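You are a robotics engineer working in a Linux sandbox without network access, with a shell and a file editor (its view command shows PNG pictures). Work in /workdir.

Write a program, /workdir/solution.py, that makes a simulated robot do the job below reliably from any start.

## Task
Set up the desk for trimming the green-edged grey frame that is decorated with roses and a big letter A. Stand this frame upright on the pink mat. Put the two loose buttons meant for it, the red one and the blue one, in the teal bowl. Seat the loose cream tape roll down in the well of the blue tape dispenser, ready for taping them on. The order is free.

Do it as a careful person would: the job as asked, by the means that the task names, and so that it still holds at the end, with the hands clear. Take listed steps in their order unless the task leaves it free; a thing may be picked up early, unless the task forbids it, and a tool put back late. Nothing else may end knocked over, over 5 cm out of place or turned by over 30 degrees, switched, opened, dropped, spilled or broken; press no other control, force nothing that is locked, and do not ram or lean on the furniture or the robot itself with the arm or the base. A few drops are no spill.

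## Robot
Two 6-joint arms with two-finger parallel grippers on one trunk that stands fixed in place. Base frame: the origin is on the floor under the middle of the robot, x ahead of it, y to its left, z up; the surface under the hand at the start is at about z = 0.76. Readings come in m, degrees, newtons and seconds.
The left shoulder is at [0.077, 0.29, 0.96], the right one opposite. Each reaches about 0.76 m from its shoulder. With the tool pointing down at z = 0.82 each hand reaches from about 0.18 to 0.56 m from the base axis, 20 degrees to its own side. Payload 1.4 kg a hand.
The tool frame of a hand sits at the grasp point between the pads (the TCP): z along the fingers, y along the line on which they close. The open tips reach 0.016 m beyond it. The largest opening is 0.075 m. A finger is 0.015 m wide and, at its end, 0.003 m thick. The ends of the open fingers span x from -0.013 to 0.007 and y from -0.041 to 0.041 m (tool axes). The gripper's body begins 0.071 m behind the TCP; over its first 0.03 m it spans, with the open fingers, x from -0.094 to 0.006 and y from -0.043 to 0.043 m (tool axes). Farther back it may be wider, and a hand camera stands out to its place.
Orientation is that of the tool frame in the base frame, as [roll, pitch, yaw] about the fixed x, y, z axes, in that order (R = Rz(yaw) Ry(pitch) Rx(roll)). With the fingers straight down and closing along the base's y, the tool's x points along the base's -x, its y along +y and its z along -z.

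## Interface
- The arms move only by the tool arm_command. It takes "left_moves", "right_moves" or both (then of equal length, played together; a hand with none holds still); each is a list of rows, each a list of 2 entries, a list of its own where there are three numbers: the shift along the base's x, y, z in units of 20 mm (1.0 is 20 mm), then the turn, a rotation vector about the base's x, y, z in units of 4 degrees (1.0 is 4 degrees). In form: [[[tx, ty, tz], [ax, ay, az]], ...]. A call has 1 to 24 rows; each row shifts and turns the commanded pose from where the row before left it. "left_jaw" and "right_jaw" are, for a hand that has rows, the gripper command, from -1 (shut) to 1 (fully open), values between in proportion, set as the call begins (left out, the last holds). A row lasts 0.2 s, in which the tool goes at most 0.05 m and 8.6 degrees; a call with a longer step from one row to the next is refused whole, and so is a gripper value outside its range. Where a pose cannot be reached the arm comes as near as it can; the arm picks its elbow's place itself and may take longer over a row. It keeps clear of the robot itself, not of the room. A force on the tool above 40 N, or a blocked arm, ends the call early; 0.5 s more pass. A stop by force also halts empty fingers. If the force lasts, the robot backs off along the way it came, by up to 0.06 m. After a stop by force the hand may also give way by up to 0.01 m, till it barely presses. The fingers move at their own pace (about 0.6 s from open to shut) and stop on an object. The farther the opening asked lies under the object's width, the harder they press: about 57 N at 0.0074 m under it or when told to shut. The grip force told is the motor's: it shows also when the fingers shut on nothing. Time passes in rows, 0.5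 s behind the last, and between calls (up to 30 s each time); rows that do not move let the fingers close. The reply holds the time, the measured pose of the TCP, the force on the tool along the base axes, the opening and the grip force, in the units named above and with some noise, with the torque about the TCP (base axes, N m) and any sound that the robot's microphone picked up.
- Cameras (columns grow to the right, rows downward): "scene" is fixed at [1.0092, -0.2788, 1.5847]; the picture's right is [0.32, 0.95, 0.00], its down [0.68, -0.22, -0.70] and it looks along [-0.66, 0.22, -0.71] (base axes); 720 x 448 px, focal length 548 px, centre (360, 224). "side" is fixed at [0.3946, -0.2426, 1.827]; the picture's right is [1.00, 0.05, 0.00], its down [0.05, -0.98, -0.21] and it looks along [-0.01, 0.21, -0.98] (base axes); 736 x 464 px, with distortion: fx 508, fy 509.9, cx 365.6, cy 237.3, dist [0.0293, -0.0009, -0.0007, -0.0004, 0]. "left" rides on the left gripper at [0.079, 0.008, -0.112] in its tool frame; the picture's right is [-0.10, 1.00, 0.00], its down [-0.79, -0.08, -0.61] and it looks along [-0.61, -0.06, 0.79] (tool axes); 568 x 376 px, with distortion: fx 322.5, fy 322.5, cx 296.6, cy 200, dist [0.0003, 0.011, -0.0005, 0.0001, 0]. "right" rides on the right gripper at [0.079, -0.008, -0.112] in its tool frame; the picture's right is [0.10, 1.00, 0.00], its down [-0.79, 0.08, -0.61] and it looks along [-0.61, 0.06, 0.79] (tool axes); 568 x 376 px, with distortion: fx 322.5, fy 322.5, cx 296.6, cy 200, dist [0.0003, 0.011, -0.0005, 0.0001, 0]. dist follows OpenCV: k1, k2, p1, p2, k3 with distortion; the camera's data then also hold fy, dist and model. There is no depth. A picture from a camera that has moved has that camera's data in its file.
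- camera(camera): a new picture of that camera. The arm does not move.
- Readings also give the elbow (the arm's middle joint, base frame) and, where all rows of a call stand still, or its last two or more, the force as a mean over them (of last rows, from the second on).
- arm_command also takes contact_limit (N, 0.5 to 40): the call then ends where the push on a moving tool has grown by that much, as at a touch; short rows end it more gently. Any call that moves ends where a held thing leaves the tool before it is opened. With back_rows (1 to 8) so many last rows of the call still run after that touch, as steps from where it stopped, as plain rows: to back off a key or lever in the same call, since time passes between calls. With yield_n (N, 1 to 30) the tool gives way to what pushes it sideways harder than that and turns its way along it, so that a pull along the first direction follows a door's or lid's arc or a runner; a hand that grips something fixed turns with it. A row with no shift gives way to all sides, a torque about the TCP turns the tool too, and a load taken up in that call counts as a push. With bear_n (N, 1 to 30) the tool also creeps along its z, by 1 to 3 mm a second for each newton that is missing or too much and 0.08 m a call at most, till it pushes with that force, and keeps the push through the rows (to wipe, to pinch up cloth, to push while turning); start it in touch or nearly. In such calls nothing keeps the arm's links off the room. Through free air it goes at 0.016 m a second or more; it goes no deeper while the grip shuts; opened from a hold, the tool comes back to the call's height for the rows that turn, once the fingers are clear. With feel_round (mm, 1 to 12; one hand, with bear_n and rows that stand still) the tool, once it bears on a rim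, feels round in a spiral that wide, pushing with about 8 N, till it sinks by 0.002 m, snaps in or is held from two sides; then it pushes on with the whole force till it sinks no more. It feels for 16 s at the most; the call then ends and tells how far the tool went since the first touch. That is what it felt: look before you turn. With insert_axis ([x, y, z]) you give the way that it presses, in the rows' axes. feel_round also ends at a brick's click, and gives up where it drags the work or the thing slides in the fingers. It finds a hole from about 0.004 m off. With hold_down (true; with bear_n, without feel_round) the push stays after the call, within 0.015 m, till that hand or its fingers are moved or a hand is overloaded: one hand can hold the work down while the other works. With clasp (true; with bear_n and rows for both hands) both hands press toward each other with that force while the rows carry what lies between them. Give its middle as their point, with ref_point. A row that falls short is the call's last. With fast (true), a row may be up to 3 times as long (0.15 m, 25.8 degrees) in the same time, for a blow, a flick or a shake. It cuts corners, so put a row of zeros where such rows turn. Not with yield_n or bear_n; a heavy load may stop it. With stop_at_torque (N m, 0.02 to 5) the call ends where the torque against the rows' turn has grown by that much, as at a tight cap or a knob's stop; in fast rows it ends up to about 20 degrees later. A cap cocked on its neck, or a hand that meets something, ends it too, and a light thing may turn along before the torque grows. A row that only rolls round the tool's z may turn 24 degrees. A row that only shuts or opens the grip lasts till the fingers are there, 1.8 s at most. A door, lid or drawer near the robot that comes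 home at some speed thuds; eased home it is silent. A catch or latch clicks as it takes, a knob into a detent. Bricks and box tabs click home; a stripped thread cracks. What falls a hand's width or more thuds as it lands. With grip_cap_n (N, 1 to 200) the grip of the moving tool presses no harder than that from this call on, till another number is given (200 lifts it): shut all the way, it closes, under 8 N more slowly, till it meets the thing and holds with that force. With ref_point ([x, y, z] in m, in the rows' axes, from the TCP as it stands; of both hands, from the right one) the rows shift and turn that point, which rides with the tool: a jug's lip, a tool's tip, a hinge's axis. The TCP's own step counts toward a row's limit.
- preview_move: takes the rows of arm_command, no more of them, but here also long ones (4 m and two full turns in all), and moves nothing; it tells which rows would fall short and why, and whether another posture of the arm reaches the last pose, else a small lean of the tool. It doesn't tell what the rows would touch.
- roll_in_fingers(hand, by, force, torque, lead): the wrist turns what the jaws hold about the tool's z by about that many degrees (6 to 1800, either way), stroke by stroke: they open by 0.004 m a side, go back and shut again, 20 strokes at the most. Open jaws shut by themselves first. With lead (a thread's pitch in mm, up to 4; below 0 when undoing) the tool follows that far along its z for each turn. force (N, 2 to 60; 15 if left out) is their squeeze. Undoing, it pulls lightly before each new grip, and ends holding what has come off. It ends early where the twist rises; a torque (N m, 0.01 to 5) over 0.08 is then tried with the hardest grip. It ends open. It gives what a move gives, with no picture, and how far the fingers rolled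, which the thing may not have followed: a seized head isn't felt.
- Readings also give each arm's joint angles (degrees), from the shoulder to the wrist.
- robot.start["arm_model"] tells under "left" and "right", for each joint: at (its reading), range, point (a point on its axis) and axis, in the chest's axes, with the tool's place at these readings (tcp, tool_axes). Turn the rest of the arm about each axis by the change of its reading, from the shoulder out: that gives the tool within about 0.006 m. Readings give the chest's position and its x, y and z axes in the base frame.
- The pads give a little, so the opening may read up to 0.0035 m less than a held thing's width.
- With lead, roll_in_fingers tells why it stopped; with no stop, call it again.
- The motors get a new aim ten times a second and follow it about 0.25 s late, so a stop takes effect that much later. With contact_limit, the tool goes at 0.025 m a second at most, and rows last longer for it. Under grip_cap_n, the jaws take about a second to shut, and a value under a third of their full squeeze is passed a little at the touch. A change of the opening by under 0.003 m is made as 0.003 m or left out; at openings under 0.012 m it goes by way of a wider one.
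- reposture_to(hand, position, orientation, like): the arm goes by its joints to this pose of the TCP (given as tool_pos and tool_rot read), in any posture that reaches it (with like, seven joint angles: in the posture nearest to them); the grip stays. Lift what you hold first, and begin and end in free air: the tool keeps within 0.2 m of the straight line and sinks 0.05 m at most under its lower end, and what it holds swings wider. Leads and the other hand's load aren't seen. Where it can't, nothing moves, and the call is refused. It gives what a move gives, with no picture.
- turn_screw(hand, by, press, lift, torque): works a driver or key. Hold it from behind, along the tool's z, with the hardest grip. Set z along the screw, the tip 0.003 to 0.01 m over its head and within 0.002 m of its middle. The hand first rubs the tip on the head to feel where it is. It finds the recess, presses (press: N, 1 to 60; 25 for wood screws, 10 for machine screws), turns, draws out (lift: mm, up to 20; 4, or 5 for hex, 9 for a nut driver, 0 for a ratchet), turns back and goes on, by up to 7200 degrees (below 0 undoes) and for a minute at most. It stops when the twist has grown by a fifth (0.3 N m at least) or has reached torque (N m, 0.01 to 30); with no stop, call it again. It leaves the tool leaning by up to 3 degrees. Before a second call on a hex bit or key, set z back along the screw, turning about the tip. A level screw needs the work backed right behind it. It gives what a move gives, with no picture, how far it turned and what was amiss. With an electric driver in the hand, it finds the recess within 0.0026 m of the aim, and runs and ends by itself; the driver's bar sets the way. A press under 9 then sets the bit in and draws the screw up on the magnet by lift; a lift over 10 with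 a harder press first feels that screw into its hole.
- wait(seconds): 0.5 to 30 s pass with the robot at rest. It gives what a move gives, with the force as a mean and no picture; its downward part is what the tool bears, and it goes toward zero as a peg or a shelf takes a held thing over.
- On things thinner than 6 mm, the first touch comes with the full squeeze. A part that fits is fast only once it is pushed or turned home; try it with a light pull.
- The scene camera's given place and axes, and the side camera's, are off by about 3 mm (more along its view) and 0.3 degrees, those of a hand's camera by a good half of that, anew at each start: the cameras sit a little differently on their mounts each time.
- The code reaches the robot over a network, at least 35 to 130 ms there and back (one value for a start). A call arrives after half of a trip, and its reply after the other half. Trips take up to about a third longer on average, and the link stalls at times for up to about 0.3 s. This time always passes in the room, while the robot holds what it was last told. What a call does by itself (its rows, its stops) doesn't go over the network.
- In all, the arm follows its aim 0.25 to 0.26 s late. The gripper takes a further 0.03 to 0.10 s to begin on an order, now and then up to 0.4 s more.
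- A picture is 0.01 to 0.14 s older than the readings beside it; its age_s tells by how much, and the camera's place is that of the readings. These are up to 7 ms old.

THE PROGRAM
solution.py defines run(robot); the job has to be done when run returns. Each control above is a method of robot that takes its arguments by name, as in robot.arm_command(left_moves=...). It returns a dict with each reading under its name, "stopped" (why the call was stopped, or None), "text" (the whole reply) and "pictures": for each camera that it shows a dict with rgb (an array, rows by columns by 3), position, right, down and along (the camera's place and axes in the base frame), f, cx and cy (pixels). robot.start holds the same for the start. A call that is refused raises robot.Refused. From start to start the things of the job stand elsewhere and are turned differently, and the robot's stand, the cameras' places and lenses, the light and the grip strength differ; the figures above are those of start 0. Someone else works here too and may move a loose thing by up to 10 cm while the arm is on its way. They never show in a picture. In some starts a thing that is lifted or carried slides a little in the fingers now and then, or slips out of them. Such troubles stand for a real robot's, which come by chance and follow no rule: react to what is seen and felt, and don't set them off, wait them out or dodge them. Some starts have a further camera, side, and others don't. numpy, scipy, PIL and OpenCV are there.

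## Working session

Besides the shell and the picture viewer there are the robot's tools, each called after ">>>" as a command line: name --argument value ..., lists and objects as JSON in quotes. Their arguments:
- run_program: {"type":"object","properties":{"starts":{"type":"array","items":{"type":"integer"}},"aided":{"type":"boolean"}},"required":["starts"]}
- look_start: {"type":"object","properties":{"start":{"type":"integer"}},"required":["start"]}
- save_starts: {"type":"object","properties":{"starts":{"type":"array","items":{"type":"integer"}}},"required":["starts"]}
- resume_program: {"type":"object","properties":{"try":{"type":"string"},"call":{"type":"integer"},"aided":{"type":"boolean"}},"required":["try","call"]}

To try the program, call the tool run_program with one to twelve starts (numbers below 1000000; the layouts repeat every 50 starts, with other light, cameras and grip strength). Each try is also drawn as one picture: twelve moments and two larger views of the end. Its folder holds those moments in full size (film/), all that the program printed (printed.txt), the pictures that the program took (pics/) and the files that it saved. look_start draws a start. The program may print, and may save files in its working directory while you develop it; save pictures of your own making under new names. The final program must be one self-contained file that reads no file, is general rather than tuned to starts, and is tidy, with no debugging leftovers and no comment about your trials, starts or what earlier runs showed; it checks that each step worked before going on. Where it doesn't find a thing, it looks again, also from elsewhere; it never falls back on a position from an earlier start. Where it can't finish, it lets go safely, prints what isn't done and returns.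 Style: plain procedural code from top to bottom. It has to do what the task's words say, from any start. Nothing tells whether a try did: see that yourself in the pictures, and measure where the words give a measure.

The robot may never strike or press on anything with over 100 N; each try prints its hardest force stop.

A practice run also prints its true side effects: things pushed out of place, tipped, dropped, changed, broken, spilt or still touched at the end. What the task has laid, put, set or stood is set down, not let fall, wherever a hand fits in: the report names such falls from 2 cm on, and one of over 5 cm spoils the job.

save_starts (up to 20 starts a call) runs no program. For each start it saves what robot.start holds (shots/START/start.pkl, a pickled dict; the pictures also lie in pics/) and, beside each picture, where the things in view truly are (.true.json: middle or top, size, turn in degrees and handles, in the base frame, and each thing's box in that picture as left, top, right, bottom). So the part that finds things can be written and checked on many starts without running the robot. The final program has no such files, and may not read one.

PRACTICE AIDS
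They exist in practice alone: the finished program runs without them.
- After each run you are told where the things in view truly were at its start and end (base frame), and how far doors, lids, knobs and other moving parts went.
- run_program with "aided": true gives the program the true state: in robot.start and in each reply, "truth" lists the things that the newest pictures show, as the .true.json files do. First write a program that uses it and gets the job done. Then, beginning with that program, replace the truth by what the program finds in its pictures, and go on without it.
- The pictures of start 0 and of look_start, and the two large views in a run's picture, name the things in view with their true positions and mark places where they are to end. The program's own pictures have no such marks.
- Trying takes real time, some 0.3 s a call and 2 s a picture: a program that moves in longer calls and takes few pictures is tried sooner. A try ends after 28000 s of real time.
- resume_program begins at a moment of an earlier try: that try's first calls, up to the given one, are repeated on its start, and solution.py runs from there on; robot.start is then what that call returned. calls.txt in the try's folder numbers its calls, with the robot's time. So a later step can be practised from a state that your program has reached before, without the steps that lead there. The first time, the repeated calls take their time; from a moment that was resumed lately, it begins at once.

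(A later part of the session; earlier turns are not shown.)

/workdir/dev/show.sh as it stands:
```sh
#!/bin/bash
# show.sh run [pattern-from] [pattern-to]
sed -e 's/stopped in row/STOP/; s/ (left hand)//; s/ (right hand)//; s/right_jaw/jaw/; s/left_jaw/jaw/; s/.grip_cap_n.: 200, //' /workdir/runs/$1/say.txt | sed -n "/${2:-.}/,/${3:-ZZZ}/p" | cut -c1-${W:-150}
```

```bash
cd /workdir/dev; ls; wc -l src/*.py; cat src/p6.py
```

```text
__pycache__
base0.py
base1.py
brief.sh
build.py
cache.py
common.py
e1.py
e2.py
e_fix1.py
e_fix2.py
e_fix3.py
edit.py
ev.py
evr.sh
evs.py
evv.py
exp1.py
exp2.py
fallback1.py
final.py
hooks.py
kin.py
lib.py
mkviews.py
pics.py
reg.py
regall.py
sh.py
show.sh
snap.py
src
src_v1
src_v2
src_v3
src_v4
src_v5
t1.py
t10.py
t10h.py
t11.py
t2.py
t20.py
t21.py
t22.py
t23.py
t24.py
t25.py
t3.py
t30.py
t31.py
t32.py
t33.py
t4.py
t40.py
t41.py
t42.py
t43.py
t44.py
t45.py
t46.py
t47.py
t48.py
t5.py
t50.py
t51.py
t52.py
t53.py
t54.py
t55.py
t6.py
t60.py
t61.py
t62.py
t63.py
t64.py
t65.py
t66.py
t67.py
t68.py
t69.py
t7.py
t70.py
t71.py
t72.py
t73.py
t74.py
t75.py
t8.py
t9.py
wrapper.py
  290 src/p1.py
  233 src/p2.py
  265 src/p3.py
   63 src/p4.py
   25 src/p4a.py
  304 src/p5.py
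  484 src/p6.py
 1664 total
# ---------------------------------------------------------------- keeping track of the things

SURVEY = np.array([[-24.0, -10, 97, 75, 56, 108], [42, 10, 72, 82, 100, 30], [36, -28, 109, 74, 117, -96]])
LIKELY, SURE = 0.85, 1.1


def note(*words):
    pass


def fit_here(name, pictures):
    return refine(MODELS[name], pictures, things[name], [0.004, 0.004, 0, 0, 0, 0.05 * (len(MODELS[name]["yaws"]) > 1)])


def fit_on_desk(name, pictures, around, reach):
    """The best fit on the free desk.

    Chance likenesses are common for a button, and where few of the pictures see the place, so such fits count for less.
    """
    taken = np.vstack([state["clutter"]] + [body(other) for other in things if other != name])
    T, score = search(MODELS[name], pictures, around, reach, taken[taken[:, 2] < DESK + 0.024], keep=3 if reach[0] < 0.2 else 6)
    views = judge(MODELS[name], pictures, T[None])[1][0]
    return T, score - 0.25 * ("button" in name) - 0.6 * ramp(views / len(pictures), 0.3, 0)


def fit_at_home(name, pictures):
    """The best fit of a button in the bowl, or of the roll seated in the dispenser or caught higher up in it."""
    if name != "roll":
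        return search(MODELS[name], pictures, things["bowl"][:2, 3], (0.024, 0.024), rest=shift(0.007 * Z))
    under = things["dispenser"] @ turn(Z, 90.0) @ shift(-ROLL_RADIUS * Z)
    caught, score = refine(MODELS["roll"], pictures, under @ shift(BRINK * Z), [0.001, 0.004, 0.002, 0, 0, 0.02])
    return best_of([refine(SEATED_ROLL, pictures, under @ shift(SEAT * Z), [0.001, 0.001, 0.0005, 0, 0, 0.01]),
                    (caught, score + 0.2)])


def done(name):
    if name not in things or HOME[name] not in [None, *things]:
        return False
    T = things[name]
    if name == "frame":
        return "mat" in state and T[2, 2] > 0.95 and room(state["mat"], carry(T, FEET * 0.9)).min() > 0
    place = carry(inverse(things[HOME[name]]) @ T, np.array([ROLL_RADIUS * Z]))[0]
    if name == "roll":
        return np.hypot(*place[:2]) < 0.006 and place[2] < SEAT + 0.008
    return np.hypot(*place[:2]) < 0.036


def put_away(name):
    return HOME.get(name) is not None and done(name)


def lose(name):
    """Forget a thing. Till the next survey the arms keep off the place under where it last was."""
    points = body(name)
    state["unsure"] = np.vstack([state["unsure"], points + (DESK - points[:, 2].min()) * Z])
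    del things[name]


def find(name, pictures, unhidden):
    """Look for a thing all over the desk, at its goal and at its last place. Forget it if it is nowhere.

    unhidden are the pictures without what the larger things may hide.
    """
    middle, reach = ((0.53, 0.0), (0.36, 0.52)) if state["mapped"] else ((0.47, 0.0), (0.32, 0.52))
    fits = [fit_on_desk(name, unhidden, middle, reach)]
    if HOME.get(name) in things:
        T, score = fit_at_home(name, pictures)
        fits.append((T, score + (0.35 if done(name) else -0.3)))
    if name in things and not put_away(name):
        T, score = fit_here(name, unhidden)
        fits.append((T, score + 0.2))
    things[name], score = best_of(fits)
    note("find", name, things[name], [fit[1] for fit in fits])
    if score < SURE:
        del things[name]


def refit(name, pictures, close=True):
    """Follow a thing with new pictures. False if they show it neither at its place nor near it.

    Unless they are close views, they only tell whether someone has moved it.
    """
    here = there = fit_here(name, pictures)
    if here[1] < (1.45 if close else SURE):
        there = fit_on_desk(name, pictures, things[name][:2, 3], (0.125, 0.125))
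    moved = there[1] > max(SURE, here[1] + (0.15 if close else 0.4))
    if close or moved or here[1] < SURE:  # dev
        note("refit", name, (there if moved else here)[0], [here[1], there[1], judge(MODELS[name], pictures, things[name][None])[1][0]], moved)
    if moved or (close and here[1] > LIKELY):
        things[name] = (there if moved else here)[0]
    return moved or here[1] > LIKELY


def moved_since(before):
    return any(np.abs(carry(before[name], MODELS[name]["body"]) - body(name)).max() > 0.015 for name in before if name in things)


def watch(fixed, *busy):
    """Check with the fixed cameras' pictures whether the things at rest are where they were."""
    for name in things:
        in_view = judge(MODELS[name], fixed, things[name][None])[1] > 0.4
        if in_view and name not in busy and not put_away(name) and not resting_on(name):
            refit(name, fixed, close=False)


def park(hand):
    return np.abs(joints(hand) - PARK).max() < 3 or travel(hand, PARK, 0.2)


def map_grain():
    """Take the scene camera's view of the desk as the map, and lay the side camera's onto it."""
    scene = look("scene")
    state["fixed"]["scene"] = scene["pose"]
    add_to_map(scene)
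    if "side" in state["robot"].start["pictures"]:
        side = look("side")
        if register(side, np.array([0.006] * 3 + [0.01] * 3)) is not None:
            state["fixed"]["side"] = side["pose"]
            add_to_map(side)


def survey(wander=0.0):
    """Look the desk over with all cameras, and find everything anew."""
    first, pictures = not state["fixed"], []
    for hand in SIDE:
        park(hand)
    if first:
        map_grain()
        for hand in SIDE:
            pictures.append(unpack(state["robot"].start["pictures"][hand]))
            place_hand_picture(hand, pictures[-1])
    for hand in SIDE:
        for q in SURVEY + wander * rng.normal(size=SURVEY.shape) * [12, 4, 4, 2, 8, 15]:
            if travel(hand, q.clip(LOW + 4, HIGH - 4), 0.2):
                pictures.append(look(hand))
        park(hand)
    pictures = [picture for picture in pictures if picture["placed"]]
    for picture in pictures if first else ():
        add_to_map(picture)
    pictures += fixed_views()
    state["unsure"] = NOTHING
    if not state["mapped"]:
        state["clutter"] = NOTHING
    unhidden = pictures
    for name in MODELS:
        find(name, pictures, unhidden)
        if name in things and "button" not in name:
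            unhidden = [without(picture, body(name)) for picture in unhidden]
    if things and not state["mapped"]:
        state["mapped"] = map_desk(pictures) and len(things) == len(MODELS)


# ---------------------------------------------------------------- taking and placing

def holding(hand):
    return hand in state["held"] and WIDTH[state["held"][hand][0]][0] < gap(hand) < WIDTH[state["held"][hand][0]][1]


def close_view(hand):
    """A picture from the hand once the arm has come to rest, which takes longer when it is stretched."""
    send(hand, np.tile(arms[hand]["aim"], (5 if joints(hand)[2] < 50 else 1, 1)))
    return look(hand)


def approach(plan):
    """Bring the open fingers round the thing. False if the plan no longer holds."""
    name, hand, before = plan["name"], plan["hand"], dict(things)

    def target():
        return things[name] @ plan["skew"] @ plan["hold"]

    def as_planned(fixed):
        if not refit(name, [close_view(hand)] + (fixed if name == "frame" else [])):
            lose(name)
        return name in things and not moved_since(before)

    set_fingers(hand, OPENING[name])
    if not travel(hand, joints_for(hand, target() @ BACK)):
        return False
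    fixed = fixed_views()
    watch(fixed, name)
    if not as_planned(fixed):
        return False
    hover = shift(0.009 * (name != "frame") * Z)
    for _ in range(3):
        if not (slide(hand, hover @ target() @ shift(-0.028 * Z), exact=False) and slide(hand, hover @ target(), 0.04)):
            return False
        if not as_planned(fixed_views() if name == "frame" else []):
            return False
        if name == "frame":
            return trim(hand, target(), 0.003)
        trim(hand, hover @ target(), 0.002 if name == "roll" else 0.0015)
        height = sink(hand, target(), 0.0 if name == "roll" else 0.007)
        miss = (inverse(target()) @ tool(hand))[:3, 3]
        note("down", height, miss)
        if abs(miss[0]) < 0.004 and (abs(height) < 0.004 if name == "roll" else height < 0.0055):
            return True
    return False


def regauge(hand, pictures):
    """Measure how the frame or the roll sits in the fingers, where it may have slid."""
    name, grip = state["held"][hand]
    T = pictures[0]["pose"] @ inverse(arms[hand]["mount"])
    sway = [0.04, 0.04, 0.04] if name == "frame" else [0.015, 0, 0.015]
    firm = refine(MODELS[name], pictures, T @ grip, np.r_[0.0007, 0.0015, 0.0007, sway], T)
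    slid = refine(MODELS[name], pictures, T @ grip, np.r_[0.006, 0.0015, 0.006, sway * np.array([1, 3, 1])], T)
    fit, score = slid if slid[1] > firm[1] + 0.08 else firm
    note("regauge", name, fit, [firm[1], slid[1]], untwist(inverse(T) @ fit @ inverse(grip)))
    if score > 0.7:
        state["held"][hand] = name, inverse(T) @ fit
    return score > 0.7


def take(plan):
    name, hand = plan["name"], plan["hand"]
    if not approach(plan):
        return False
    set_fingers(hand, 0.0, 2, grip_cap_n=200)
    grip = inverse(tool(hand)) @ things[name] @ plan["skew"]
    state["held"][hand] = name, shift(-(grip @ plan["hold"])[1, 3] * Y) @ grip
    note("took", name, hand)
    return holding(hand) and slide(hand, lift(name) @ tool(hand), 0.06) and holding(hand)


def tool_for(hand, place):
    return place @ inverse(state["held"][hand][1])


def new_place(plan, places, costs):
    """Give the plan the best of the places for the thing as it is held now. False if none will do."""
    if not len(places):
        return False
    hold = inverse(state["held"][plan["hand"]][1])
    (plan["place"],), (score,) = best_places(plan["hand"], plan["name"], hold[None], places, costs)
    return score > -50


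def bring(plan):
    """Carry the held thing over its place, choosing a new one if things were moved meanwhile. Gives views from there."""
    name, hand = plan["name"], plan["hand"]
    home = HOME[name] if plan["final"] else None
    for _ in range(3):
        before = {other: things[other] for other in things if other != name}
        over = lift(name) @ plan["place"]
        ways = [joints_for(hand, T) for T in (tool_for(hand, over), over @ plan["hold"])]
        if not any(travel(hand, q, 0.13) for q in ways) or not holding(hand):
            return None
        pictures = [close_view(hand)] + fixed_views()
        held = carry(tool(hand) @ state["held"][hand][1], MODELS[name]["body"])
        unhidden = [without(picture, held) for picture in pictures]
        watch(unhidden[1:], name, home)
        if home and not refit(home, unhidden[:1] if home == "dispenser" else unhidden):
            if not refit(home, unhidden[1:], close=False) or not moved_since(before):
                lose(home)
                return None
        if not moved_since(before):
            if home:
                plan["place"] = things[home] @ inverse(before[home]) @ plan["place"]
            return pictures
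        if not new_place(plan, *(goals(name) if plan["final"] else free_places(name))):
            return None
    return None


def back_off(hand):
    for away in (tool(hand) @ BACK, tool(hand) @ shift(-0.035 * Z), shift(0.04 * Z) @ tool(hand)):
        if margin(line(hand, tool(hand), away)).min() > -3:
            return slide(hand, away, exact=False)
    return False


def let_go(hand, opening):
    """Open the fingers and draw them back along their length. Where they are hemmed in, open them a little higher."""
    name, grip = state["held"].pop(hand)
    for _ in range(4):
        things[name] = tool(hand) @ grip
        set_fingers(hand, opening, 2)
        if gap(hand) > opening - 0.005:
            break
        set_fingers(hand, 0.0, 2)
        slide(hand, shift(0.006 * Z) @ tool(hand))
    back_off(hand)


def set_down(plan):
    """Stand the held thing on the desk or the mat."""
    name, hand = plan["name"], plan["hand"]
    pictures = bring(plan)
    if not pictures:
        return False
    if "button" not in name:
        regauge(hand, pictures)
    place = plan["place"]
    trim(hand, tool_for(hand, shift(0.014 * Z) @ place), 0.003)
    height = sink(hand, tool_for(hand, place), 0.004)
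    note("down", height)
    if not holding(hand) or height > 0.016:
        return False
    let_go(hand, OPENING[name])
    T = things[name]
    things[name] = shift((place[2, 3] - DESK) * Z) @ standing(T[0, 3], T[1, 3], np.degrees(np.arctan2(T[1, 0], T[0, 0])))
    if not refit(name, [close_view(hand)] + fixed_views()):
        lose(name)
    return name in things


def drop_in_bowl(plan):
    name, hand = plan["name"], plan["hand"]
    if not bring(plan):
        return False
    trim(hand, tool_for(hand, shift(0.035 * Z) @ plan["place"]), 0.003)
    height = sink(hand, tool_for(hand, plan["place"]))
    note("down", height)
    if not holding(hand) or height > 0.012:
        return False
    let_go(hand, gap(hand) + 0.011)
    things[name], score = fit_at_home(name, [close_view(hand)] + fixed_views())
    note("in bowl", name, things[name], [score])
    if score < LIKELY:
        lose(name)
    return name in things


def axle(hand):
    """Where the middle of the held roll lies in the dispenser's axes."""
    return carry(inverse(things["dispenser"]) @ tool(hand) @ state["held"][hand][1], np.array([ROLL_RADIUS * Z]))[0]


def feel_in(plan, aim):
    """Lower the roll into the well, aiming a little off by aim. True if its axle ends in the slots or on their brink.

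    The fingers' ends stay over the walls. Where the roll brushes the tape that lies out to the cutter, it only goes down.
    """
    hand = plan["hand"]
    middle = carry(state["held"][hand][1], np.array([ROLL_RADIUS * Z]))[0]

    def lower_to(height, share=1.0):
        steer(hand, carry(things["dispenser"], np.array([[*aim, height]]))[0], middle, share)
        note("step", axle(hand))

    trim(hand, tool_for(hand, shift((0.1 - RELEASE) * Z) @ plan["place"]), 0.003)
    for upper, lower in ((0.094, 0.087), (0.079, 0.071)):
        lower_to(upper)
        lower_to(lower)
        if lower < 0.08 and axle(hand)[2] > 0.077:
            return False
        for _ in range(4):
            close_view(hand)
            if np.hypot(*axle(hand)[:2] - aim) < 0.0012:
                break
            lower_to(axle(hand)[2])
        note("near", axle(hand))
    tips = carry(tool(hand), TIPS)[:, 2].min() - DESK - axle(hand)[2]
    depth = np.clip(WALL_TOP + 0.005 - tips, RELEASE, WALL_TOP)
    lower_to(0.062, 0.6)
    if abs(axle(hand)[2] - BRINK) > 0.002:
        lower_to(max(depth, 0.053), 0.0)
    if abs(axle(hand)[2] - BRINK) > 0.002:
        lower_to(max(depth, axle(hand)[2] - 0.007), 0.0)
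    note("down", axle(hand), tips)
    return axle(hand)[2] < WALL_TOP or (axle(hand)[2] < BRINK + 0.0035 and abs(axle(hand)[0] + 0.0003) < 0.0023)


def settle(hand):
    """Ease the grip so that the axle drops home. If one of its ends hangs on a wall, nudge the roll to either side."""
    across = things["dispenser"][:3, 1]
    centred = shift(-axle(hand)[1] * across) @ tool(hand)
    set_fingers(hand, ROLL_WIDTH + 0.006, 2)
    for side in np.sign(axle(hand)[1]) * np.array([-1, 1]):
        things["roll"] = fit_at_home("roll", [close_view(hand)])[0]
        note("loose", "roll", things["roll"], [0])
        if done("roll") or not slide(hand, shift(0.0055 * side * across) @ centred, 0.02, exact=False):
            break


def seat_roll(plan):
    hand = plan["hand"]
    for aim in np.array([(-1, 0), (-1.3, 1.2), (-1, -1.2), (-1.3, 0), (-1, 2.2), (-1.3, -2.2)]) / 1000:
        pictures = bring(plan)
        if not pictures:
            return False
        regauge(hand, pictures)
        if feel_in(plan, aim) and holding(hand):
            settle(hand)
            let_go(hand, 0.036)
            things["roll"], score = fit_at_home("roll", [close_view(hand)] + fixed_views())
            note("seated", "roll", things["roll"], [score])
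            if score < SURE:
                lose("roll")
            return done("roll")
        note("blocked", axle(hand))
        slide(hand, shift((0.1 - axle(hand)[2]) * Z) @ tool(hand), exact=False)
    return False


def free_hand(plan):
    """After a setback: set down what the hand still holds, open it and draw it back."""
    name, hand = plan["name"], plan["hand"]
    plan = dict(plan, final=False)
    for _ in range(2):
        if holding(hand):
            things[name] = tool(hand) @ state["held"][hand][1]
            if new_place(plan, *free_places(name)):
                set_down(plan)
    if holding(hand):
        held = carry(tool(hand) @ state["held"][hand][1], MODELS[name]["body"])
        sink(hand, shift((DESK - held[:, 2].min()) * Z) @ tool(hand))
    if hand in state["held"]:
        let_go(hand, OPENING[name])
        lose(name)
    elif tool(hand)[2, 3] < DESK + 0.2:
        back_off(hand)


# ---------------------------------------------------------------- the job

JOBS = {"roll": "the tape roll is not seated in the dispenser", "frame": "the frame does not stand on the mat",
        "red button": "the red button is not in the bowl", "blue button": "the blue button is not in the bowl"}


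def next_plan(names):
    """An easy move of one of the things to its goal, else the best move there is, perhaps to a stopover."""
    plans = []
    for name in names:
        plan = plan_move(name, *goals(name))
        if plan and plan["score"] > 5:
            return dict(plan, final=True)
        plans += [dict(plan, final=True)] if plan else []
    for name in names:
        made = state["stopovers"].count(name)
        plan = plan_move(name, *stopovers(name)) if made < 4 else None
        plans += [dict(plan, final=False, score=plan["score"] / 2 - 1 - made)] if plan else []
    return best_plan(plans)


def carry_out(plan):
    if not park(OTHER[plan["hand"]]) or not take(plan):
        return False
    if not plan["final"]:
        state["stopovers"].append(plan["name"])
    if plan["name"] == "frame" or not plan["final"]:
        return set_down(plan)
    return seat_roll(plan) if plan["name"] == "roll" else drop_in_bowl(plan)


def begin(robot):
    things.clear()
    state.clear()
    state.update(robot=robot, reply=robot.start, fixed={}, held={}, setbacks=[], stopovers=[], mapped=False,
                 clutter=NOTHING, unsure=NOTHING, aside=np.ones(PLAN.shape[:2]))
    state["map"], state["weight"] = np.zeros((2,) + GRID.shape[:2], np.float32)
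    for hand in SIDE:
        read = pose(Rotation.from_euler("xyz", robot.start[hand + "_tool_rot"], degrees=True).as_matrix(),
                    robot.start[hand + "_tool_pos"])
        arms[hand] = {"aim": joints(hand), "drag": np.zeros(6), "seen_at": joints(hand), "error": np.zeros(18),
                      "doubt": np.diag(ERROR_SPREAD**2), "gain": 0.8,
                      "mount": inverse(read) @ unpack(robot.start["pictures"][hand])["pose"]}


def run(robot):
    begin(robot)
    surveys = 0
    for _ in range(30):
        open_jobs = [name for name in JOBS if not done(name)]
        plan = None
        if len(things) == len(MODELS) or surveys > 1:
            plan = next_plan([name for name in open_jobs if name in things and HOME[name] in [None, *things] and "mat" in state])
        if plan:
            note("plan", plan)
            surveys = 0
            if not carry_out(plan):
                note("setback")
                state["setbacks"].append(plan["name"])
                free_hand(plan)
        elif surveys < (3 if open_jobs else 1):
            survey(wander=float(surveys > 0))
            surveys += 1
        else:
            break
    for hand in SIDE:
        park(hand)
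    left = [JOBS[name] for name in JOBS if not done(name)]
    print("Not done: " + "; ".join(left) + "." if left else "Done.")
```

```bash
cd /workdir/dev; cat src/p1.py
```

```text
"""Stand the decorated frame on the pink mat, seat the tape roll, put two buttons in the bowl.

Places are kept in the frame of the scene camera. Each picture of a hand's camera is laid onto the
wood grain that this camera sees, which tells where the hand truly is. Things are found by fitting
simple models of their colours and edges to the pictures.
"""
import cv2
import numpy as np
from scipy import ndimage
from scipy.spatial import cKDTree
from scipy.spatial.transform import Rotation

DESK = 0.76
X, Y, Z = np.eye(3)
NOTHING = np.zeros((0, 3))
SIDE = {"left": 1.0, "right": -1.0}
OTHER = {"left": "right", "right": "left"}
state = {}
arms = {}
things = {}
rng = np.random.default_rng(0)


# ---------------------------------------------------------------- geometry

def unit(v):
    return v / np.linalg.norm(v, axis=-1, keepdims=True)


def pose(rotation=np.eye(3), place=(0.0, 0.0, 0.0)):
    """4 x 4 poses from rotations and places, with any leading axes."""
    shape = np.broadcast_shapes(np.shape(rotation)[:-2], np.shape(place)[:-1])
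    T = np.zeros(shape + (4, 4))
    T[..., :3, :3], T[..., :3, 3], T[..., 3, 3] = rotation, place, 1
    return T


def shift(by):
    return pose(place=by)


def twist(x):
    """Poses from a shift (m) and a rotation vector (rad)."""
    x = np.asarray(x, float)
    rotation = Rotation.from_rotvec(x.reshape(-1, 6)[:, 3:]).as_matrix()
    return pose(rotation.reshape(x.shape[:-1] + (3, 3)), x[..., :3])


def untwist(T):
    turns = Rotation.from_matrix(T[..., :3, :3].reshape(-1, 3, 3)).as_rotvec()
    return np.concatenate([T[..., :3, 3], turns.reshape(T.shape[:-2] + (3,))], -1)


def turn(axis, degrees):
    vector = np.radians(degrees)[..., None] * axis
    return twist(np.concatenate([0 * vector, vector], -1))


def inverse(T):
    rotation = np.swapaxes(T[..., :3, :3], -1, -2)
    return pose(rotation, -(rotation @ T[..., :3, 3:])[..., 0])


def difference(T, base):
    """The shift and the rotation vector, in base axes, that lead from the pose base to T."""
    return np.concatenate([T[..., :3, 3] - base[:3, 3], untwist(T @ inverse(base))[..., 3:]], -1)


def carry(T, points):
    return points @ np.swapaxes(T[..., :3, :3], -1, -2) + T[..., None, :3, 3]


def standing(x, y, yaw):
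    return shift(np.stack(np.broadcast_arrays(x, y, DESK), -1)) @ turn(Z, yaw)


def block(*axes):
    return np.stack(np.meshgrid(*axes, indexing="ij"), -1).reshape(-1, len(axes))


def span(low, high, step):
    return np.linspace(low, high, int(round((high - low) / step)) + 1)


# ---------------------------------------------------------------- the arms

UPPER_ARM, FOREARM, WRIST, HAND, CRANK, BEND = 0.264, 0.2522, 0.0739, 0.1664, 0.044, np.radians(13.76)
LOW = np.array([-148.0, -88, 24, -88, 2, -118])
HIGH = np.array([173.0, 118, 175, 88, 178, 118])
PARK = np.array([-50.0, -10, 80, 80, 90, 0])


def arm_plane(azimuth, pitch):
    """A direction in the arm's upright plane, pitched from straight up, and that plane's normal."""
    out = np.stack([np.cos(azimuth), np.sin(azimuth), 0 * azimuth], -1)
    return np.sin(pitch)[..., None] * out + np.cos(pitch)[..., None] * Z, np.cross(Z, out)


def shoulder(hand):
    return np.array([0.06, 0.3 * SIDE[hand], 0.96])


def chain(hand, q):
    """Tool pose, elbow and wrist at the joint angles q."""
    side, q = SIDE[hand], np.radians(q)
    azimuth, pitch = -side * q[..., 0], q[..., 1:4].sum(-1)
    along, normal = arm_plane(azimuth, pitch)
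    across = np.cross(normal, along)
    elbow = shoulder(hand) + 0.02 * np.cross(normal, Z) + UPPER_ARM * arm_plane(azimuth, q[..., 1])[0]
    wrist = elbow + FOREARM * arm_plane(azimuth, q[..., 1] + q[..., 2] - BEND)[0]
    swing, roll = side * (q[..., 4:5] - np.pi / 2), -side * q[..., 5:6]
    z = np.cos(swing) * along + np.sin(swing) * normal
    x = np.cos(roll) * across + np.sin(roll) * np.cross(z, across)
    tool = pose(np.stack([x, np.cross(z, x), z], -1), wrist + WRIST * along + HAND * z + CRANK * x)
    return tool, elbow, wrist


def solve_joints(hand, T):
    """Joint angles for the tool pose T, NaN where it is out of reach."""
    side, x, z = SIDE[hand], T[..., :3, 0], T[..., :3, 2]
    v = T[..., :3, 3] - HAND * z - CRANK * x - shoulder(hand)
    azimuth = np.arctan2(v[..., 1], v[..., 0])
    pitch = np.arctan2(z[..., 0] * np.cos(azimuth) + z[..., 1] * np.sin(azimuth), z[..., 2]) % (2 * np.pi)
    along, normal = arm_plane(azimuth, pitch)
    across = np.cross(normal, along)
    out, up = np.hypot(v[..., 0], v[..., 1]) - 0.02 - WRIST * np.sin(pitch), v[..., 2] - WRIST * np.cos(pitch)
    cosine = (out**2 + up**2 - UPPER_ARM**2 - FOREARM**2) / (2 * UPPER_ARM * FOREARM)
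    elbow = np.arccos(np.where(np.abs(cosine) < 1, cosine, np.nan))
    lift = np.arctan2(out, up) - np.arctan2(FOREARM * np.sin(elbow), UPPER_ARM + FOREARM * np.cos(elbow))
    swing = np.arcsin(np.clip((z * normal).sum(-1), -1, 1))
    roll = np.arctan2((x * np.cross(z, across)).sum(-1), (x * across).sum(-1))
    return np.degrees(np.stack([-side * azimuth, lift, elbow + BEND, pitch - lift - elbow - BEND,
                                np.pi / 2 + side * swing, -side * roll], -1))


def margin(q):
    """Degrees left to the nearest joint limit."""
    return np.nan_to_num(np.minimum(q - LOW, HIGH - q).min(-1), nan=-99.0)


# How far an arm may lie off its readings: six joint offsets, a twist of the whole arm about the
# middle of the desk, and a twist of the tool that holds only near the present posture.
ERROR_SPREAD = np.array([1.5, 1.5, 2, 3, 2.5, 2] + [0.007] * 2 + [0.004] + [0.007] * 3 + [0.0015] * 3 + [0.005] * 3)
MIDDLE = shift([0.45, 0, DESK])


def true_pose(hand, q, error=None):
    error = arms[hand]["error"] if error is None else error
    whole = MIDDLE @ twist(error[..., 6:12]) @ inverse(MIDDLE)
    return whole @ chain(hand, q + error[..., :6])[0] @ twist(error[..., 12:])


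def joints_for(hand, T):
    """The joint readings at which the tool truly has the pose T."""
    error = arms[hand]["error"]
    whole = MIDDLE @ twist(error[6:12]) @ inverse(MIDDLE)
    return solve_joints(hand, inverse(whole) @ T @ inverse(twist(error[12:]))) - error[:6]


def joints(hand):
    return np.array(state["reply"][hand + "_joint angles"])[[0, 1, 3, 4, 5, 6]]


def tool(hand):
    return true_pose(hand, joints(hand))


def gap(hand):
    return state["reply"][hand + "_finger_gap"]


def send(hand, aims, **options):
    """Play a list of joint aims as rows. False if the arm did not get through them."""
    arm = arms[hand]
    for first in range(0, len(aims), 24):
        part = aims[first:first + 24]
        T = chain(hand, np.vstack([arm["aim"], part]))[0]
        shifts = np.diff(T[:, :3, 3], axis=0) / 0.02
        turns = np.degrees(untwist(T[1:] @ inverse(T[:-1]))[:, 3:]) / 4
        rows = np.stack([shifts, turns], 1).tolist()
        try:
            state["reply"] = state["robot"].arm_command(**{hand + "_moves": rows}, **options)
        except state["robot"].Refused:
            return False
        arm["aim"] = part[-1]
        if state["reply"]["stopped"] or np.abs(joints(hand) - arm["aim"]).max() > 9:
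            arm["aim"], arm["drag"] = joints(hand), np.zeros(6)
            return False
    return True


def friction(q):
    """Degrees by which the joints trail their aims; the shoulder trails more as it reaches out."""
    return np.array([0.2, 0.48 + 0.007 * max(q[1], 0), 0.33, 0.33, 0.35, 0.3])


def follow(hand, path, speed, exact=False):
    """Go through these joint readings, easing in and out and leading each joint by its friction.

    With exact, whatever else now lies between aim and reading is taken to last.
    """
    arm, path = arms[hand], np.vstack([joints(hand), path])
    if np.isnan(path).any():
        return False
    path = np.vstack([np.linspace(a, b, 12, endpoint=False) for a, b in zip(path, path[1:])] + [path[-1]])
    offset, drags = arm["aim"] - path[0] - arm["drag"], [arm["drag"]]
    for q, change in zip(path, np.diff(path, axis=0)):
        drags.append(np.clip(drags[-1] + 3 * change, -friction(q), friction(q)))
    aims = path + drags + offset * np.linspace(1, float(exact), len(path))[:, None]
    T = chain(hand, aims)[0]
    steps = untwist(inverse(T[:-1]) @ T[1:])
    length = np.maximum(np.linalg.norm(steps[:, :3], axis=1), 0.33 * np.linalg.norm(steps[:, 3:], axis=1))
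    done = np.r_[0, np.cumsum(length + 1e-9)]
    count = int(done[-1] / (0.2 * speed)) + 3
    pace = np.minimum(np.minimum(np.arange(count), np.arange(count)[::-1]) + 1, 3)
    marks = np.r_[np.cumsum(pace) / pace.sum(), 1] * done[-1]
    arm["drag"] = drags[-1]
    return send(hand, np.stack([np.interp(marks, done, column) for column in aims.T], 1))


def line(hand, start, end, count=6):
    """Joint readings along the straight way between two tool poses."""
    part = np.linspace(0, 1, count + 1)[1:, None]
    T = start @ twist(part * untwist(inverse(start) @ end))
    return joints_for(hand, T)


def slide(hand, end, speed=0.05, exact=True):
    path = line(hand, tool(hand), end)
    return margin(path).min() > -3 and follow(hand, np.clip(path, LOW - 3, HIGH), speed, exact)


def trim(hand, goal, tolerance, tries=5):
    """Correct the tool's pose. A small miss across the desk is left to the wrist, which sticks least."""
    for _ in range(tries):
        q, T = joints(hand), tool(hand)
        miss = difference(goal, T)
        if np.linalg.norm(miss * [1, 1, 1, 0.08, 0.08, 0.12]) > tolerance + 0.0045:
            moved = slide(hand, goal)
        elif np.hypot(*miss[:2]) > tolerance:
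            wrist = np.eye(6)[3:5]
            slope = (true_pose(hand, q + wrist) - T)[:, :3, 3] * [1, 1, 0.3]
            moved = follow(hand, [q + 0.75 * (miss[:3] * [1, 1, 0.3]) @ np.linalg.pinv(slope) @ wrist], 0.05, exact=True)
        else:
            break
        if not moved:
            break
    return np.linalg.norm(difference(goal, tool(hand))[:3]) < tolerance + 0.006


def sink(hand, goal, beyond=0.0):
    """Lower the tool in short steps to the goal's place, and up to beyond further, till it bears on something.

    Gives the height over the goal at which it ends.
    """
    lowest, lag = goal[2, 3] - beyond, 0.0
    for _ in range(12):
        T = tool(hand)
        height = max(T[2, 3] - 0.01, lowest)
        if T[2, 3] < lowest + 0.0015 or not slide(hand, pose(T[:3, :3], np.r_[goal[:2, 3], height]), 0.04):
            break
        lag += tool(hand)[2, 3] - height
        if lag > 0.012 or (lag > 0.003 and state["reply"][hand + "_contact_force"][2] > 3.8):
            break
    return tool(hand)[2, 3] - goal[2, 3]


def steer(hand, place, point, share):
    """Take a point that rides with the tool to the height of a place, and a share of the way toward it across the desk.

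    The arm only goes straight down. The rest is left to the wrist, which sticks least, with a gain that drops when it overshoots.
    """
    arm, q, T = arms[hand], joints(hand), tool(hand)
    ways = np.vstack([(solve_joints(hand, shift(-0.004 * Z) @ chain(hand, q)[0]) - q), np.eye(6)[3:5]])
    here = carry(T, point[None])[0]
    slope = carry(true_pose(hand, q + ways), point[None])[:, 0] - here
    wanted = (place - here) * [share * arm["gain"], share * arm["gain"], 1]
    amounts = np.linalg.solve(slope @ slope.T + 0.0006**2 * np.diag([0, 1, 1]), slope @ wanted)
    amounts[0] *= place[2] < here[2] - 0.001
    follow(hand, [q + amounts @ ways], 0.04, exact=True)
    same_side = (place - here)[:2] @ (place - carry(tool(hand), point[None])[0])[:2]
    if abs(same_side) > 0.0014**2:
        arm["gain"] = np.clip(arm["gain"] * (1.2 if same_side > 0 else 0.6), 0.3, 0.8)


def set_fingers(hand, opening, rows=1, **options):
    options[hand + "_jaw"] = float(np.clip(opening / 0.0375 - 1, -1, 1))
    return send(hand, np.tile(arms[hand]["aim"], (rows, 1)), **options)
```

```bash
cd /workdir/dev; cat t74.py; cat t72.py; cat brief.sh; ls ../ ; ls ../tries 2>/dev/null | tail -30
```

```text
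from lib import *
import re
for d in sorted(glob.glob('/workdir/runs/0*_start*')):
    if not os.path.exists(d+'/say.txt') or not os.path.exists(d+'/log.pkl'): continue
    txt=open(d+'/say.txt').read()
    rows=re.findall(r'^ *(step|down) \[([^]]*)\].*true \[([^]]*)\] strip \[(.*)\]',txt,flags=re.M)
    if not rows: continue
    start,log=pickle.load(open(d+'/log.pkl','rb'))
    st=[x for n,kw,r in log for x in r.get('truth',[]) if x['name']=='tape strip']
    popped=any(x['foot_top_z'][1]<0.812 or x['foot_top_z'][1]>0.82 for x in st)
    o=[]
    for k,e,t,s in rows:
        e=[float(x) for x in e.split()]; t=[float(x) for x in t.split()]; s=re.search(r'0\.(\d+)',s); s=(int(s[1].ljust(3,'0'))-816) if s else '?'
        if k=='down': o.append(f'D(est {e[0]:.1f},{e[1]:.1f},{e[2]:.0f})')
        elif t[2]<72: o.append(f'{t[0]:.0f},{t[1]:.0f},{t[2]:.0f}:{s}')
    print(os.path.basename(d)[:3]+'_'+d.split('start')[1],'POPPED' if popped else '',' '.join(o))
from lib import *
import re
for d in sorted(sum([glob.glob(f'/workdir/runs/{p}_*') for p in sys.argv[1:]],[])):
    if not os.path.exists(d+'/say.txt'): continue
    out=[]; strip=1
    for l in open(d+'/say.txt'):
        m=re.match(r' *(step|near|down|blocked) \[([^]]*)\].*strip',l)
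        if m:
            v=[float(x) for x in m[2].split()]
            out.append(f'{v[0]:.0f}' if m[1]=='step' else {'near':'|','down':'D','blocked':'BLOCKED'}[m[1]])
            s=re.search(r'strip \[\[([0-9.]+)',l)
            if s: strip=min(strip,float(s[1]))
    print(os.path.basename(d),' '.join(out),strip)
#!/bin/bash
# brief.sh RUNPREFIX : unusual events only
for d in /workdir/runs/$1_*; do r=$(basename $d); echo "== $r $(./show.sh $r | grep '^PLAN' | awk '{printf "%s%s%s ", substr($2,1,2), ($3=="button"?substr($4,1,1):substr($3,1,1)), ($0~/STOPOVER/?">":"")}') $(./show.sh $r | grep -E '^down.*true' | sed -E 's/.*true (\[[^]]*\]).*/\1/' | tr -d '\n')"; W=200 ./show.sh $r | grep -E 'blocked|setback|FAILED|True|UNPL|STOP |left the|thud|fell' | cut -c1-130; done
dev
pics
runs
shots
solution.py
start0
tmp
```

```bash
cd /workdir/dev; python3 t74.py 2>/dev/null | tail -62 | cut -c1-170; grep -n "BRINK\|RELEASE\|WALL_TOP\|^SEAT" src/p3.py src/p5.py
```

```text
021_21  -1,0,61:-5 0,-1,53:-6 0,-1,53:-6 D(est -0.2,-0.9,53)
021_22  -1,-1,68:-1 -2,0,68:-1 0,1,65:-1 1,1,53:-5 0,1,50:-5 D(est 0.1,0.6,50)
021_24  -1,-1,62:-4 0,0,54:-6 0,-1,49:-6 D(est -0.5,0.8,49)
021_25  0,0,62:-4 -1,0,55:-6 0,0,49:-6 D(est -0.1,0.8,49)
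021_26  -1,0,63:-3 0,0,53:-6 0,0,53:-5 D(est -0.2,-0.5,52)
021_27  -1,-1,71:0 -1,-1,64:-2 0,-1,55:-6 -1,-1,55:-6 D(est -0.3,0.1,54)
021_28  -1,0,59:-5 1,1,57:-2 D(est 1.0,0.8,58)
021_29  -2,-1,69:-1 -2,-1,63:-5 -2,-1,56:-7 D(est -0.9,-0.3,56)
021_31  -2,2,71:0 -1,1,67:-1 0,0,66:-1 0,0,55:-5 D(est 0.3,-0.5,56)
022_32  -1,0,63:-4 0,-1,54:-6 0,-1,51:-6 D(est 0.3,-0.2,50)
022_33  -1,-1,69:0 1,1,69:0 0,0,51:-6 0,0,51:-6 D(est -0.9,-0.2,48)
022_34  -2,0,69:-1 -2,0,69:-1 -2,1,69:-1 0,2,65:-1 0,3,57:-4 D(est 0.3,2.1,56)
022_35  0,0,65:-1 1,1,55:-4 0,0,51:-6 D(est -0.6,-0.1,50)
022_36  -1,0,71:0 -3,0,59:-7 D(est -2.5,1.0,58)
022_39  -2,-2,69:-1 -1,0,69:-1 0,0,65:-1 0,0,55:-6 0,0,52:-6 D(est 0.4,-0.1,50)
022_58  -2,-1,63:-4 -1,-1,55:-6 -1,-1,55:-6 D(est 0.1,-0.1,54)
022_61  -4,-0,69:-3 -4,1,69:-2 -1,-1,70:0 2,-1,68:0 2,-1,58:0 D(est 3.0,-1.0,57) -1,1,62:-5 -1,1,55:-6 -1,1,48:-6 D(est -0.3,0.4,47)
022_67  -3,-0,70:-1 -1,-1,70:-1 -1,-1,62:-4 1,-1,58:-4 D(est 0.4,-1.6,57)
022_73  4,-1,70:0 5,-1,70:0 5,-1,69:0 7,-1,69:0 6,-2,65:0 6,-2,62:0 6,-4,62:0 D(est 0.2,-0.8,62) 2,-1,68:0 3,-0,67:0 4,-1,68:0 6,-1,70:0 6,-0,63:0 6,-0,60:0 6,-0,60:0 D(e
022_80  -2,1,62:-5 0,1,57:-5 D(est 0.4,1.0,57)
022_88  2,-1,70:0 0,-1,70:0 1,-1,58:-4 2,-1,58:-1 D(est -0.3,-0.1,59)
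023_55  -4,0,70:-2 0,1,70:0 -2,-1,70:0 2,0,69:0 1,0,64:0 1,0,56:-4 D(est 0.0,0.8,56)
024_53  0,-1,71:0 -1,0,62:-3 1,1,55:-3 0,0,46:0 D(est -1.5,-0.2,46)
024_54  -1,0,63:-4 -1,0,55:-6 0,0,52:-6 D(est 0.9,0.1,51)
024_56  -2,-1,62:-5 0,0,55:-6 0,0,54:-6 D(est 0.1,2.0,53)
024_57  -2,-1,69:-1 -1,-2,65:-2 -1,-2,57:-6 D(est -0.6,-1.4,57)
024_59  -2,0,71:0 -2,0,62:-5 0,0,53:-6 0,0,53:-6 D(est 0.3,1.0,52)
024_60  -1,0,71:0 0,0,64:-1 0,0,51:-6 0,0,51:-6 D(est -0.7,1.3,51)
025_100  -2,0,69:0 -1,-1,65:-2 0,-1,54:-6 0,-1,49:-6 D(est -0.2,-0.8,48)
025_101  -2,-1,71:0 -3,-2,70:-1 -3,-2,68:-2 -2,-1,68:-2 0,1,66:-2 2,2,58:0 D(est 1.6,2.4,57)
025_102  -1,0,65:-2 0,0,53:-6 0,0,52:-6 D(est -0.1,-0.7,51)
025_104  -2,0,61:-5 0,0,52:-6 0,0,52:-6 D(est -0.3,0.2,51)
025_105  -1,-1,70:0 1,0,67:0 1,0,50:-5 1,-1,50:-5 D(est -0.4,-0.1,49)
025_106  -2,0,69:0 -2,-1,63:-5 0,0,56:-5 0,1,54:-6 D(est -0.3,0.5,52)
025_107  -2,0,70:0 -2,0,61:-5 0,0,54:-6 0,0,53:-6 D(est 0.1,1.4,53)
025_59  -1,0,63:-3 -1,0,55:-6 0,0,53:-6 D(est 0.9,0.5,52)
025_73  4,-2,70:0 4,-2,61:0 4,-2,58:0 D(est -2.2,-0.1,59)
025_86  -2,-1,71:0 -2,-1,62:-5 -2,-1,56:-7 -1,-1,56:-7 D(est -0.5,-0.7,54)
025_88  0,-1,63:-2 0,-1,54:-6 0,-1,54:-6 D(est 0.3,1.1,53)
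026_103  0,0,69:0 -2,0,60:-6 -1,-1,55:-6 D(est -1.1,-1.1,56)
026_108  1,1,61:-2 2,-0,55:-3 2,-0,49:0 D(est -0.2,0.2,48)
026_109  -6,-2,70:-4 -1,0,71:0 2,1,68:0 1,1,54:-5 1,1,54:-5 D(est 1.2,2.4,53)
026_110  -3,-2,68:-3 -1,-1,68:-3 2,1,66:-3 1,1,55:-3 1,1,51:0 D(est 0.3,0.9,50)
026_111  0,-1,71:0 0,-1,63:-2 2,-2,58:0 D(est -0.2,-1.1,56)
026_119  -3,0,69:-1 -1,-1,62:-4 0,-1,52:-6 0,-1,50:-6 D(est 0.9,-1.0,52)
026_124  -2,0,71:0 -2,0,64:-4 -1,0,56:-6 0,0,53:-6 D(est 0.7,0.2,51)
026_128  -5,-2,69:-4 -2,-2,71:0 1,0,61:-1 D(est 0.5,1.3,60)
026_131  -1,0,70:0 -1,0,65:-3 0,-1,55:-6 0,-1,50:-7 D(est -0.6,-1.4,49)
026_134  -4,-2,70:-1 0,0,70:-1 3,2,66:-1 2,1,57:0 D(est 1.0,1.3,56)
026_138  0,-0,62:-3 0,-0,53:-6 0,-0,49:-6 D(est -0.1,0.3,49)
026_139  -4,-3,71:-1 -1,-1,71:-1 3,1,69:-1 3,2,59:0 D(est 2.6,2.2,58) -2,2,71:0 -1,2,65:-2 0,2,57:-5 D(est -0.7,1.3,56)
027_105  -1,-1,59:-5 D(est -0.3,0.1,59)
027_109  -2,0,71:0 0,0,64:-1 1,0,55:-4 1,0,53:-4 D(est 1.2,1.1,53)
027_110  -1,0,71:0 1,1,67:0 1,1,54:-4 1,1,52:-5 D(est -0.4,0.5,51)
027_128  -1,0,71:0 -1,0,60:-5 0,0,56:-5 0,0,51:-6 D(est -0.5,0.8,49)
027_131  -1,0,63:-4 -1,-1,56:-6 0,-1,53:-6 D(est 1.4,-1.7,52)
027_134 POPPED 1,0,71:0 -3,0,70:-1 -2,1,68:-1 0,1,68:-1 1,1,64:-1 2,2,57:-1 D(est 0.5,1.7,57)
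027_139  -5,-2,71:-2 -2,0,71:0 0,1,68:0 0,0,55:-6 0,1,50:-6 D(est 0.9,1.5,49)
027_34  -1,0,70:0 -2,0,63:-4 0,1,57:-5 D(est 0.2,0.8,56)
027_61  -1,-1,66:-2 -1,-1,55:-6 -1,-1,55:-6 D(est -0.1,-0.6,54)
027_67  -2,-1,70:0 0,-1,65:-1 0,-1,57:-6 D(est 0.5,0.1,56)
027_73  2,-2,70:0 4,-2,69:0 5,1,71:0 6,-1,65:0 6,-0,59:0 D(est -0.8,0.3,58) 3,-1,71:0 4,-2,62:0 3,-1,59:0 4,-2,58:0 D(est -0.9,0.2,59)
src/p3.py:85:WALL_TOP, BRINK, SEAT = 0.055, 0.0575, 0.0365
src/p3.py:90:    marks = [spots("pale", 1, block([-0.014, 0.008, 0.018, 0.028], [-0.018, 0.018], [WALL_TOP])),
src/p3.py:100:        lines += [straight((x0, s * 0.012, WALL_TOP), (x1, s * 0.012, WALL_TOP), Z)
src/p3.py:102:        lines += [straight((x, s * 0.012, WALL_TOP), (x, s * 0.0175, WALL_TOP), Z, 0.002) for x in (-0.0032, 0.0032)]
src/p3.py:103:        lines += [straight((-0.003, s * 0.0175, WALL_TOP), (0.003, s * 0.0175, WALL_TOP), Z, 0.003),
src/p3.py:107:    body = block(span(-0.068, 0.052, 0.005), span(-0.026, 0.026, 0.0052), [0.01, 0.025, 0.04, WALL_TOP])
src/p3.py:149:SEATED_ROLL = upper_part(roll_model(), WALL_TOP - SEAT + ROLL_RADIUS + 0.001)
src/p5.py:146:RELEASE = 0.047
src/p5.py:193:        return things["dispenser"] @ shift((RELEASE - ROLL_RADIUS) * Z) @ turn(Z, np.array([-90.0, 90.0])), np.zeros(2)
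```

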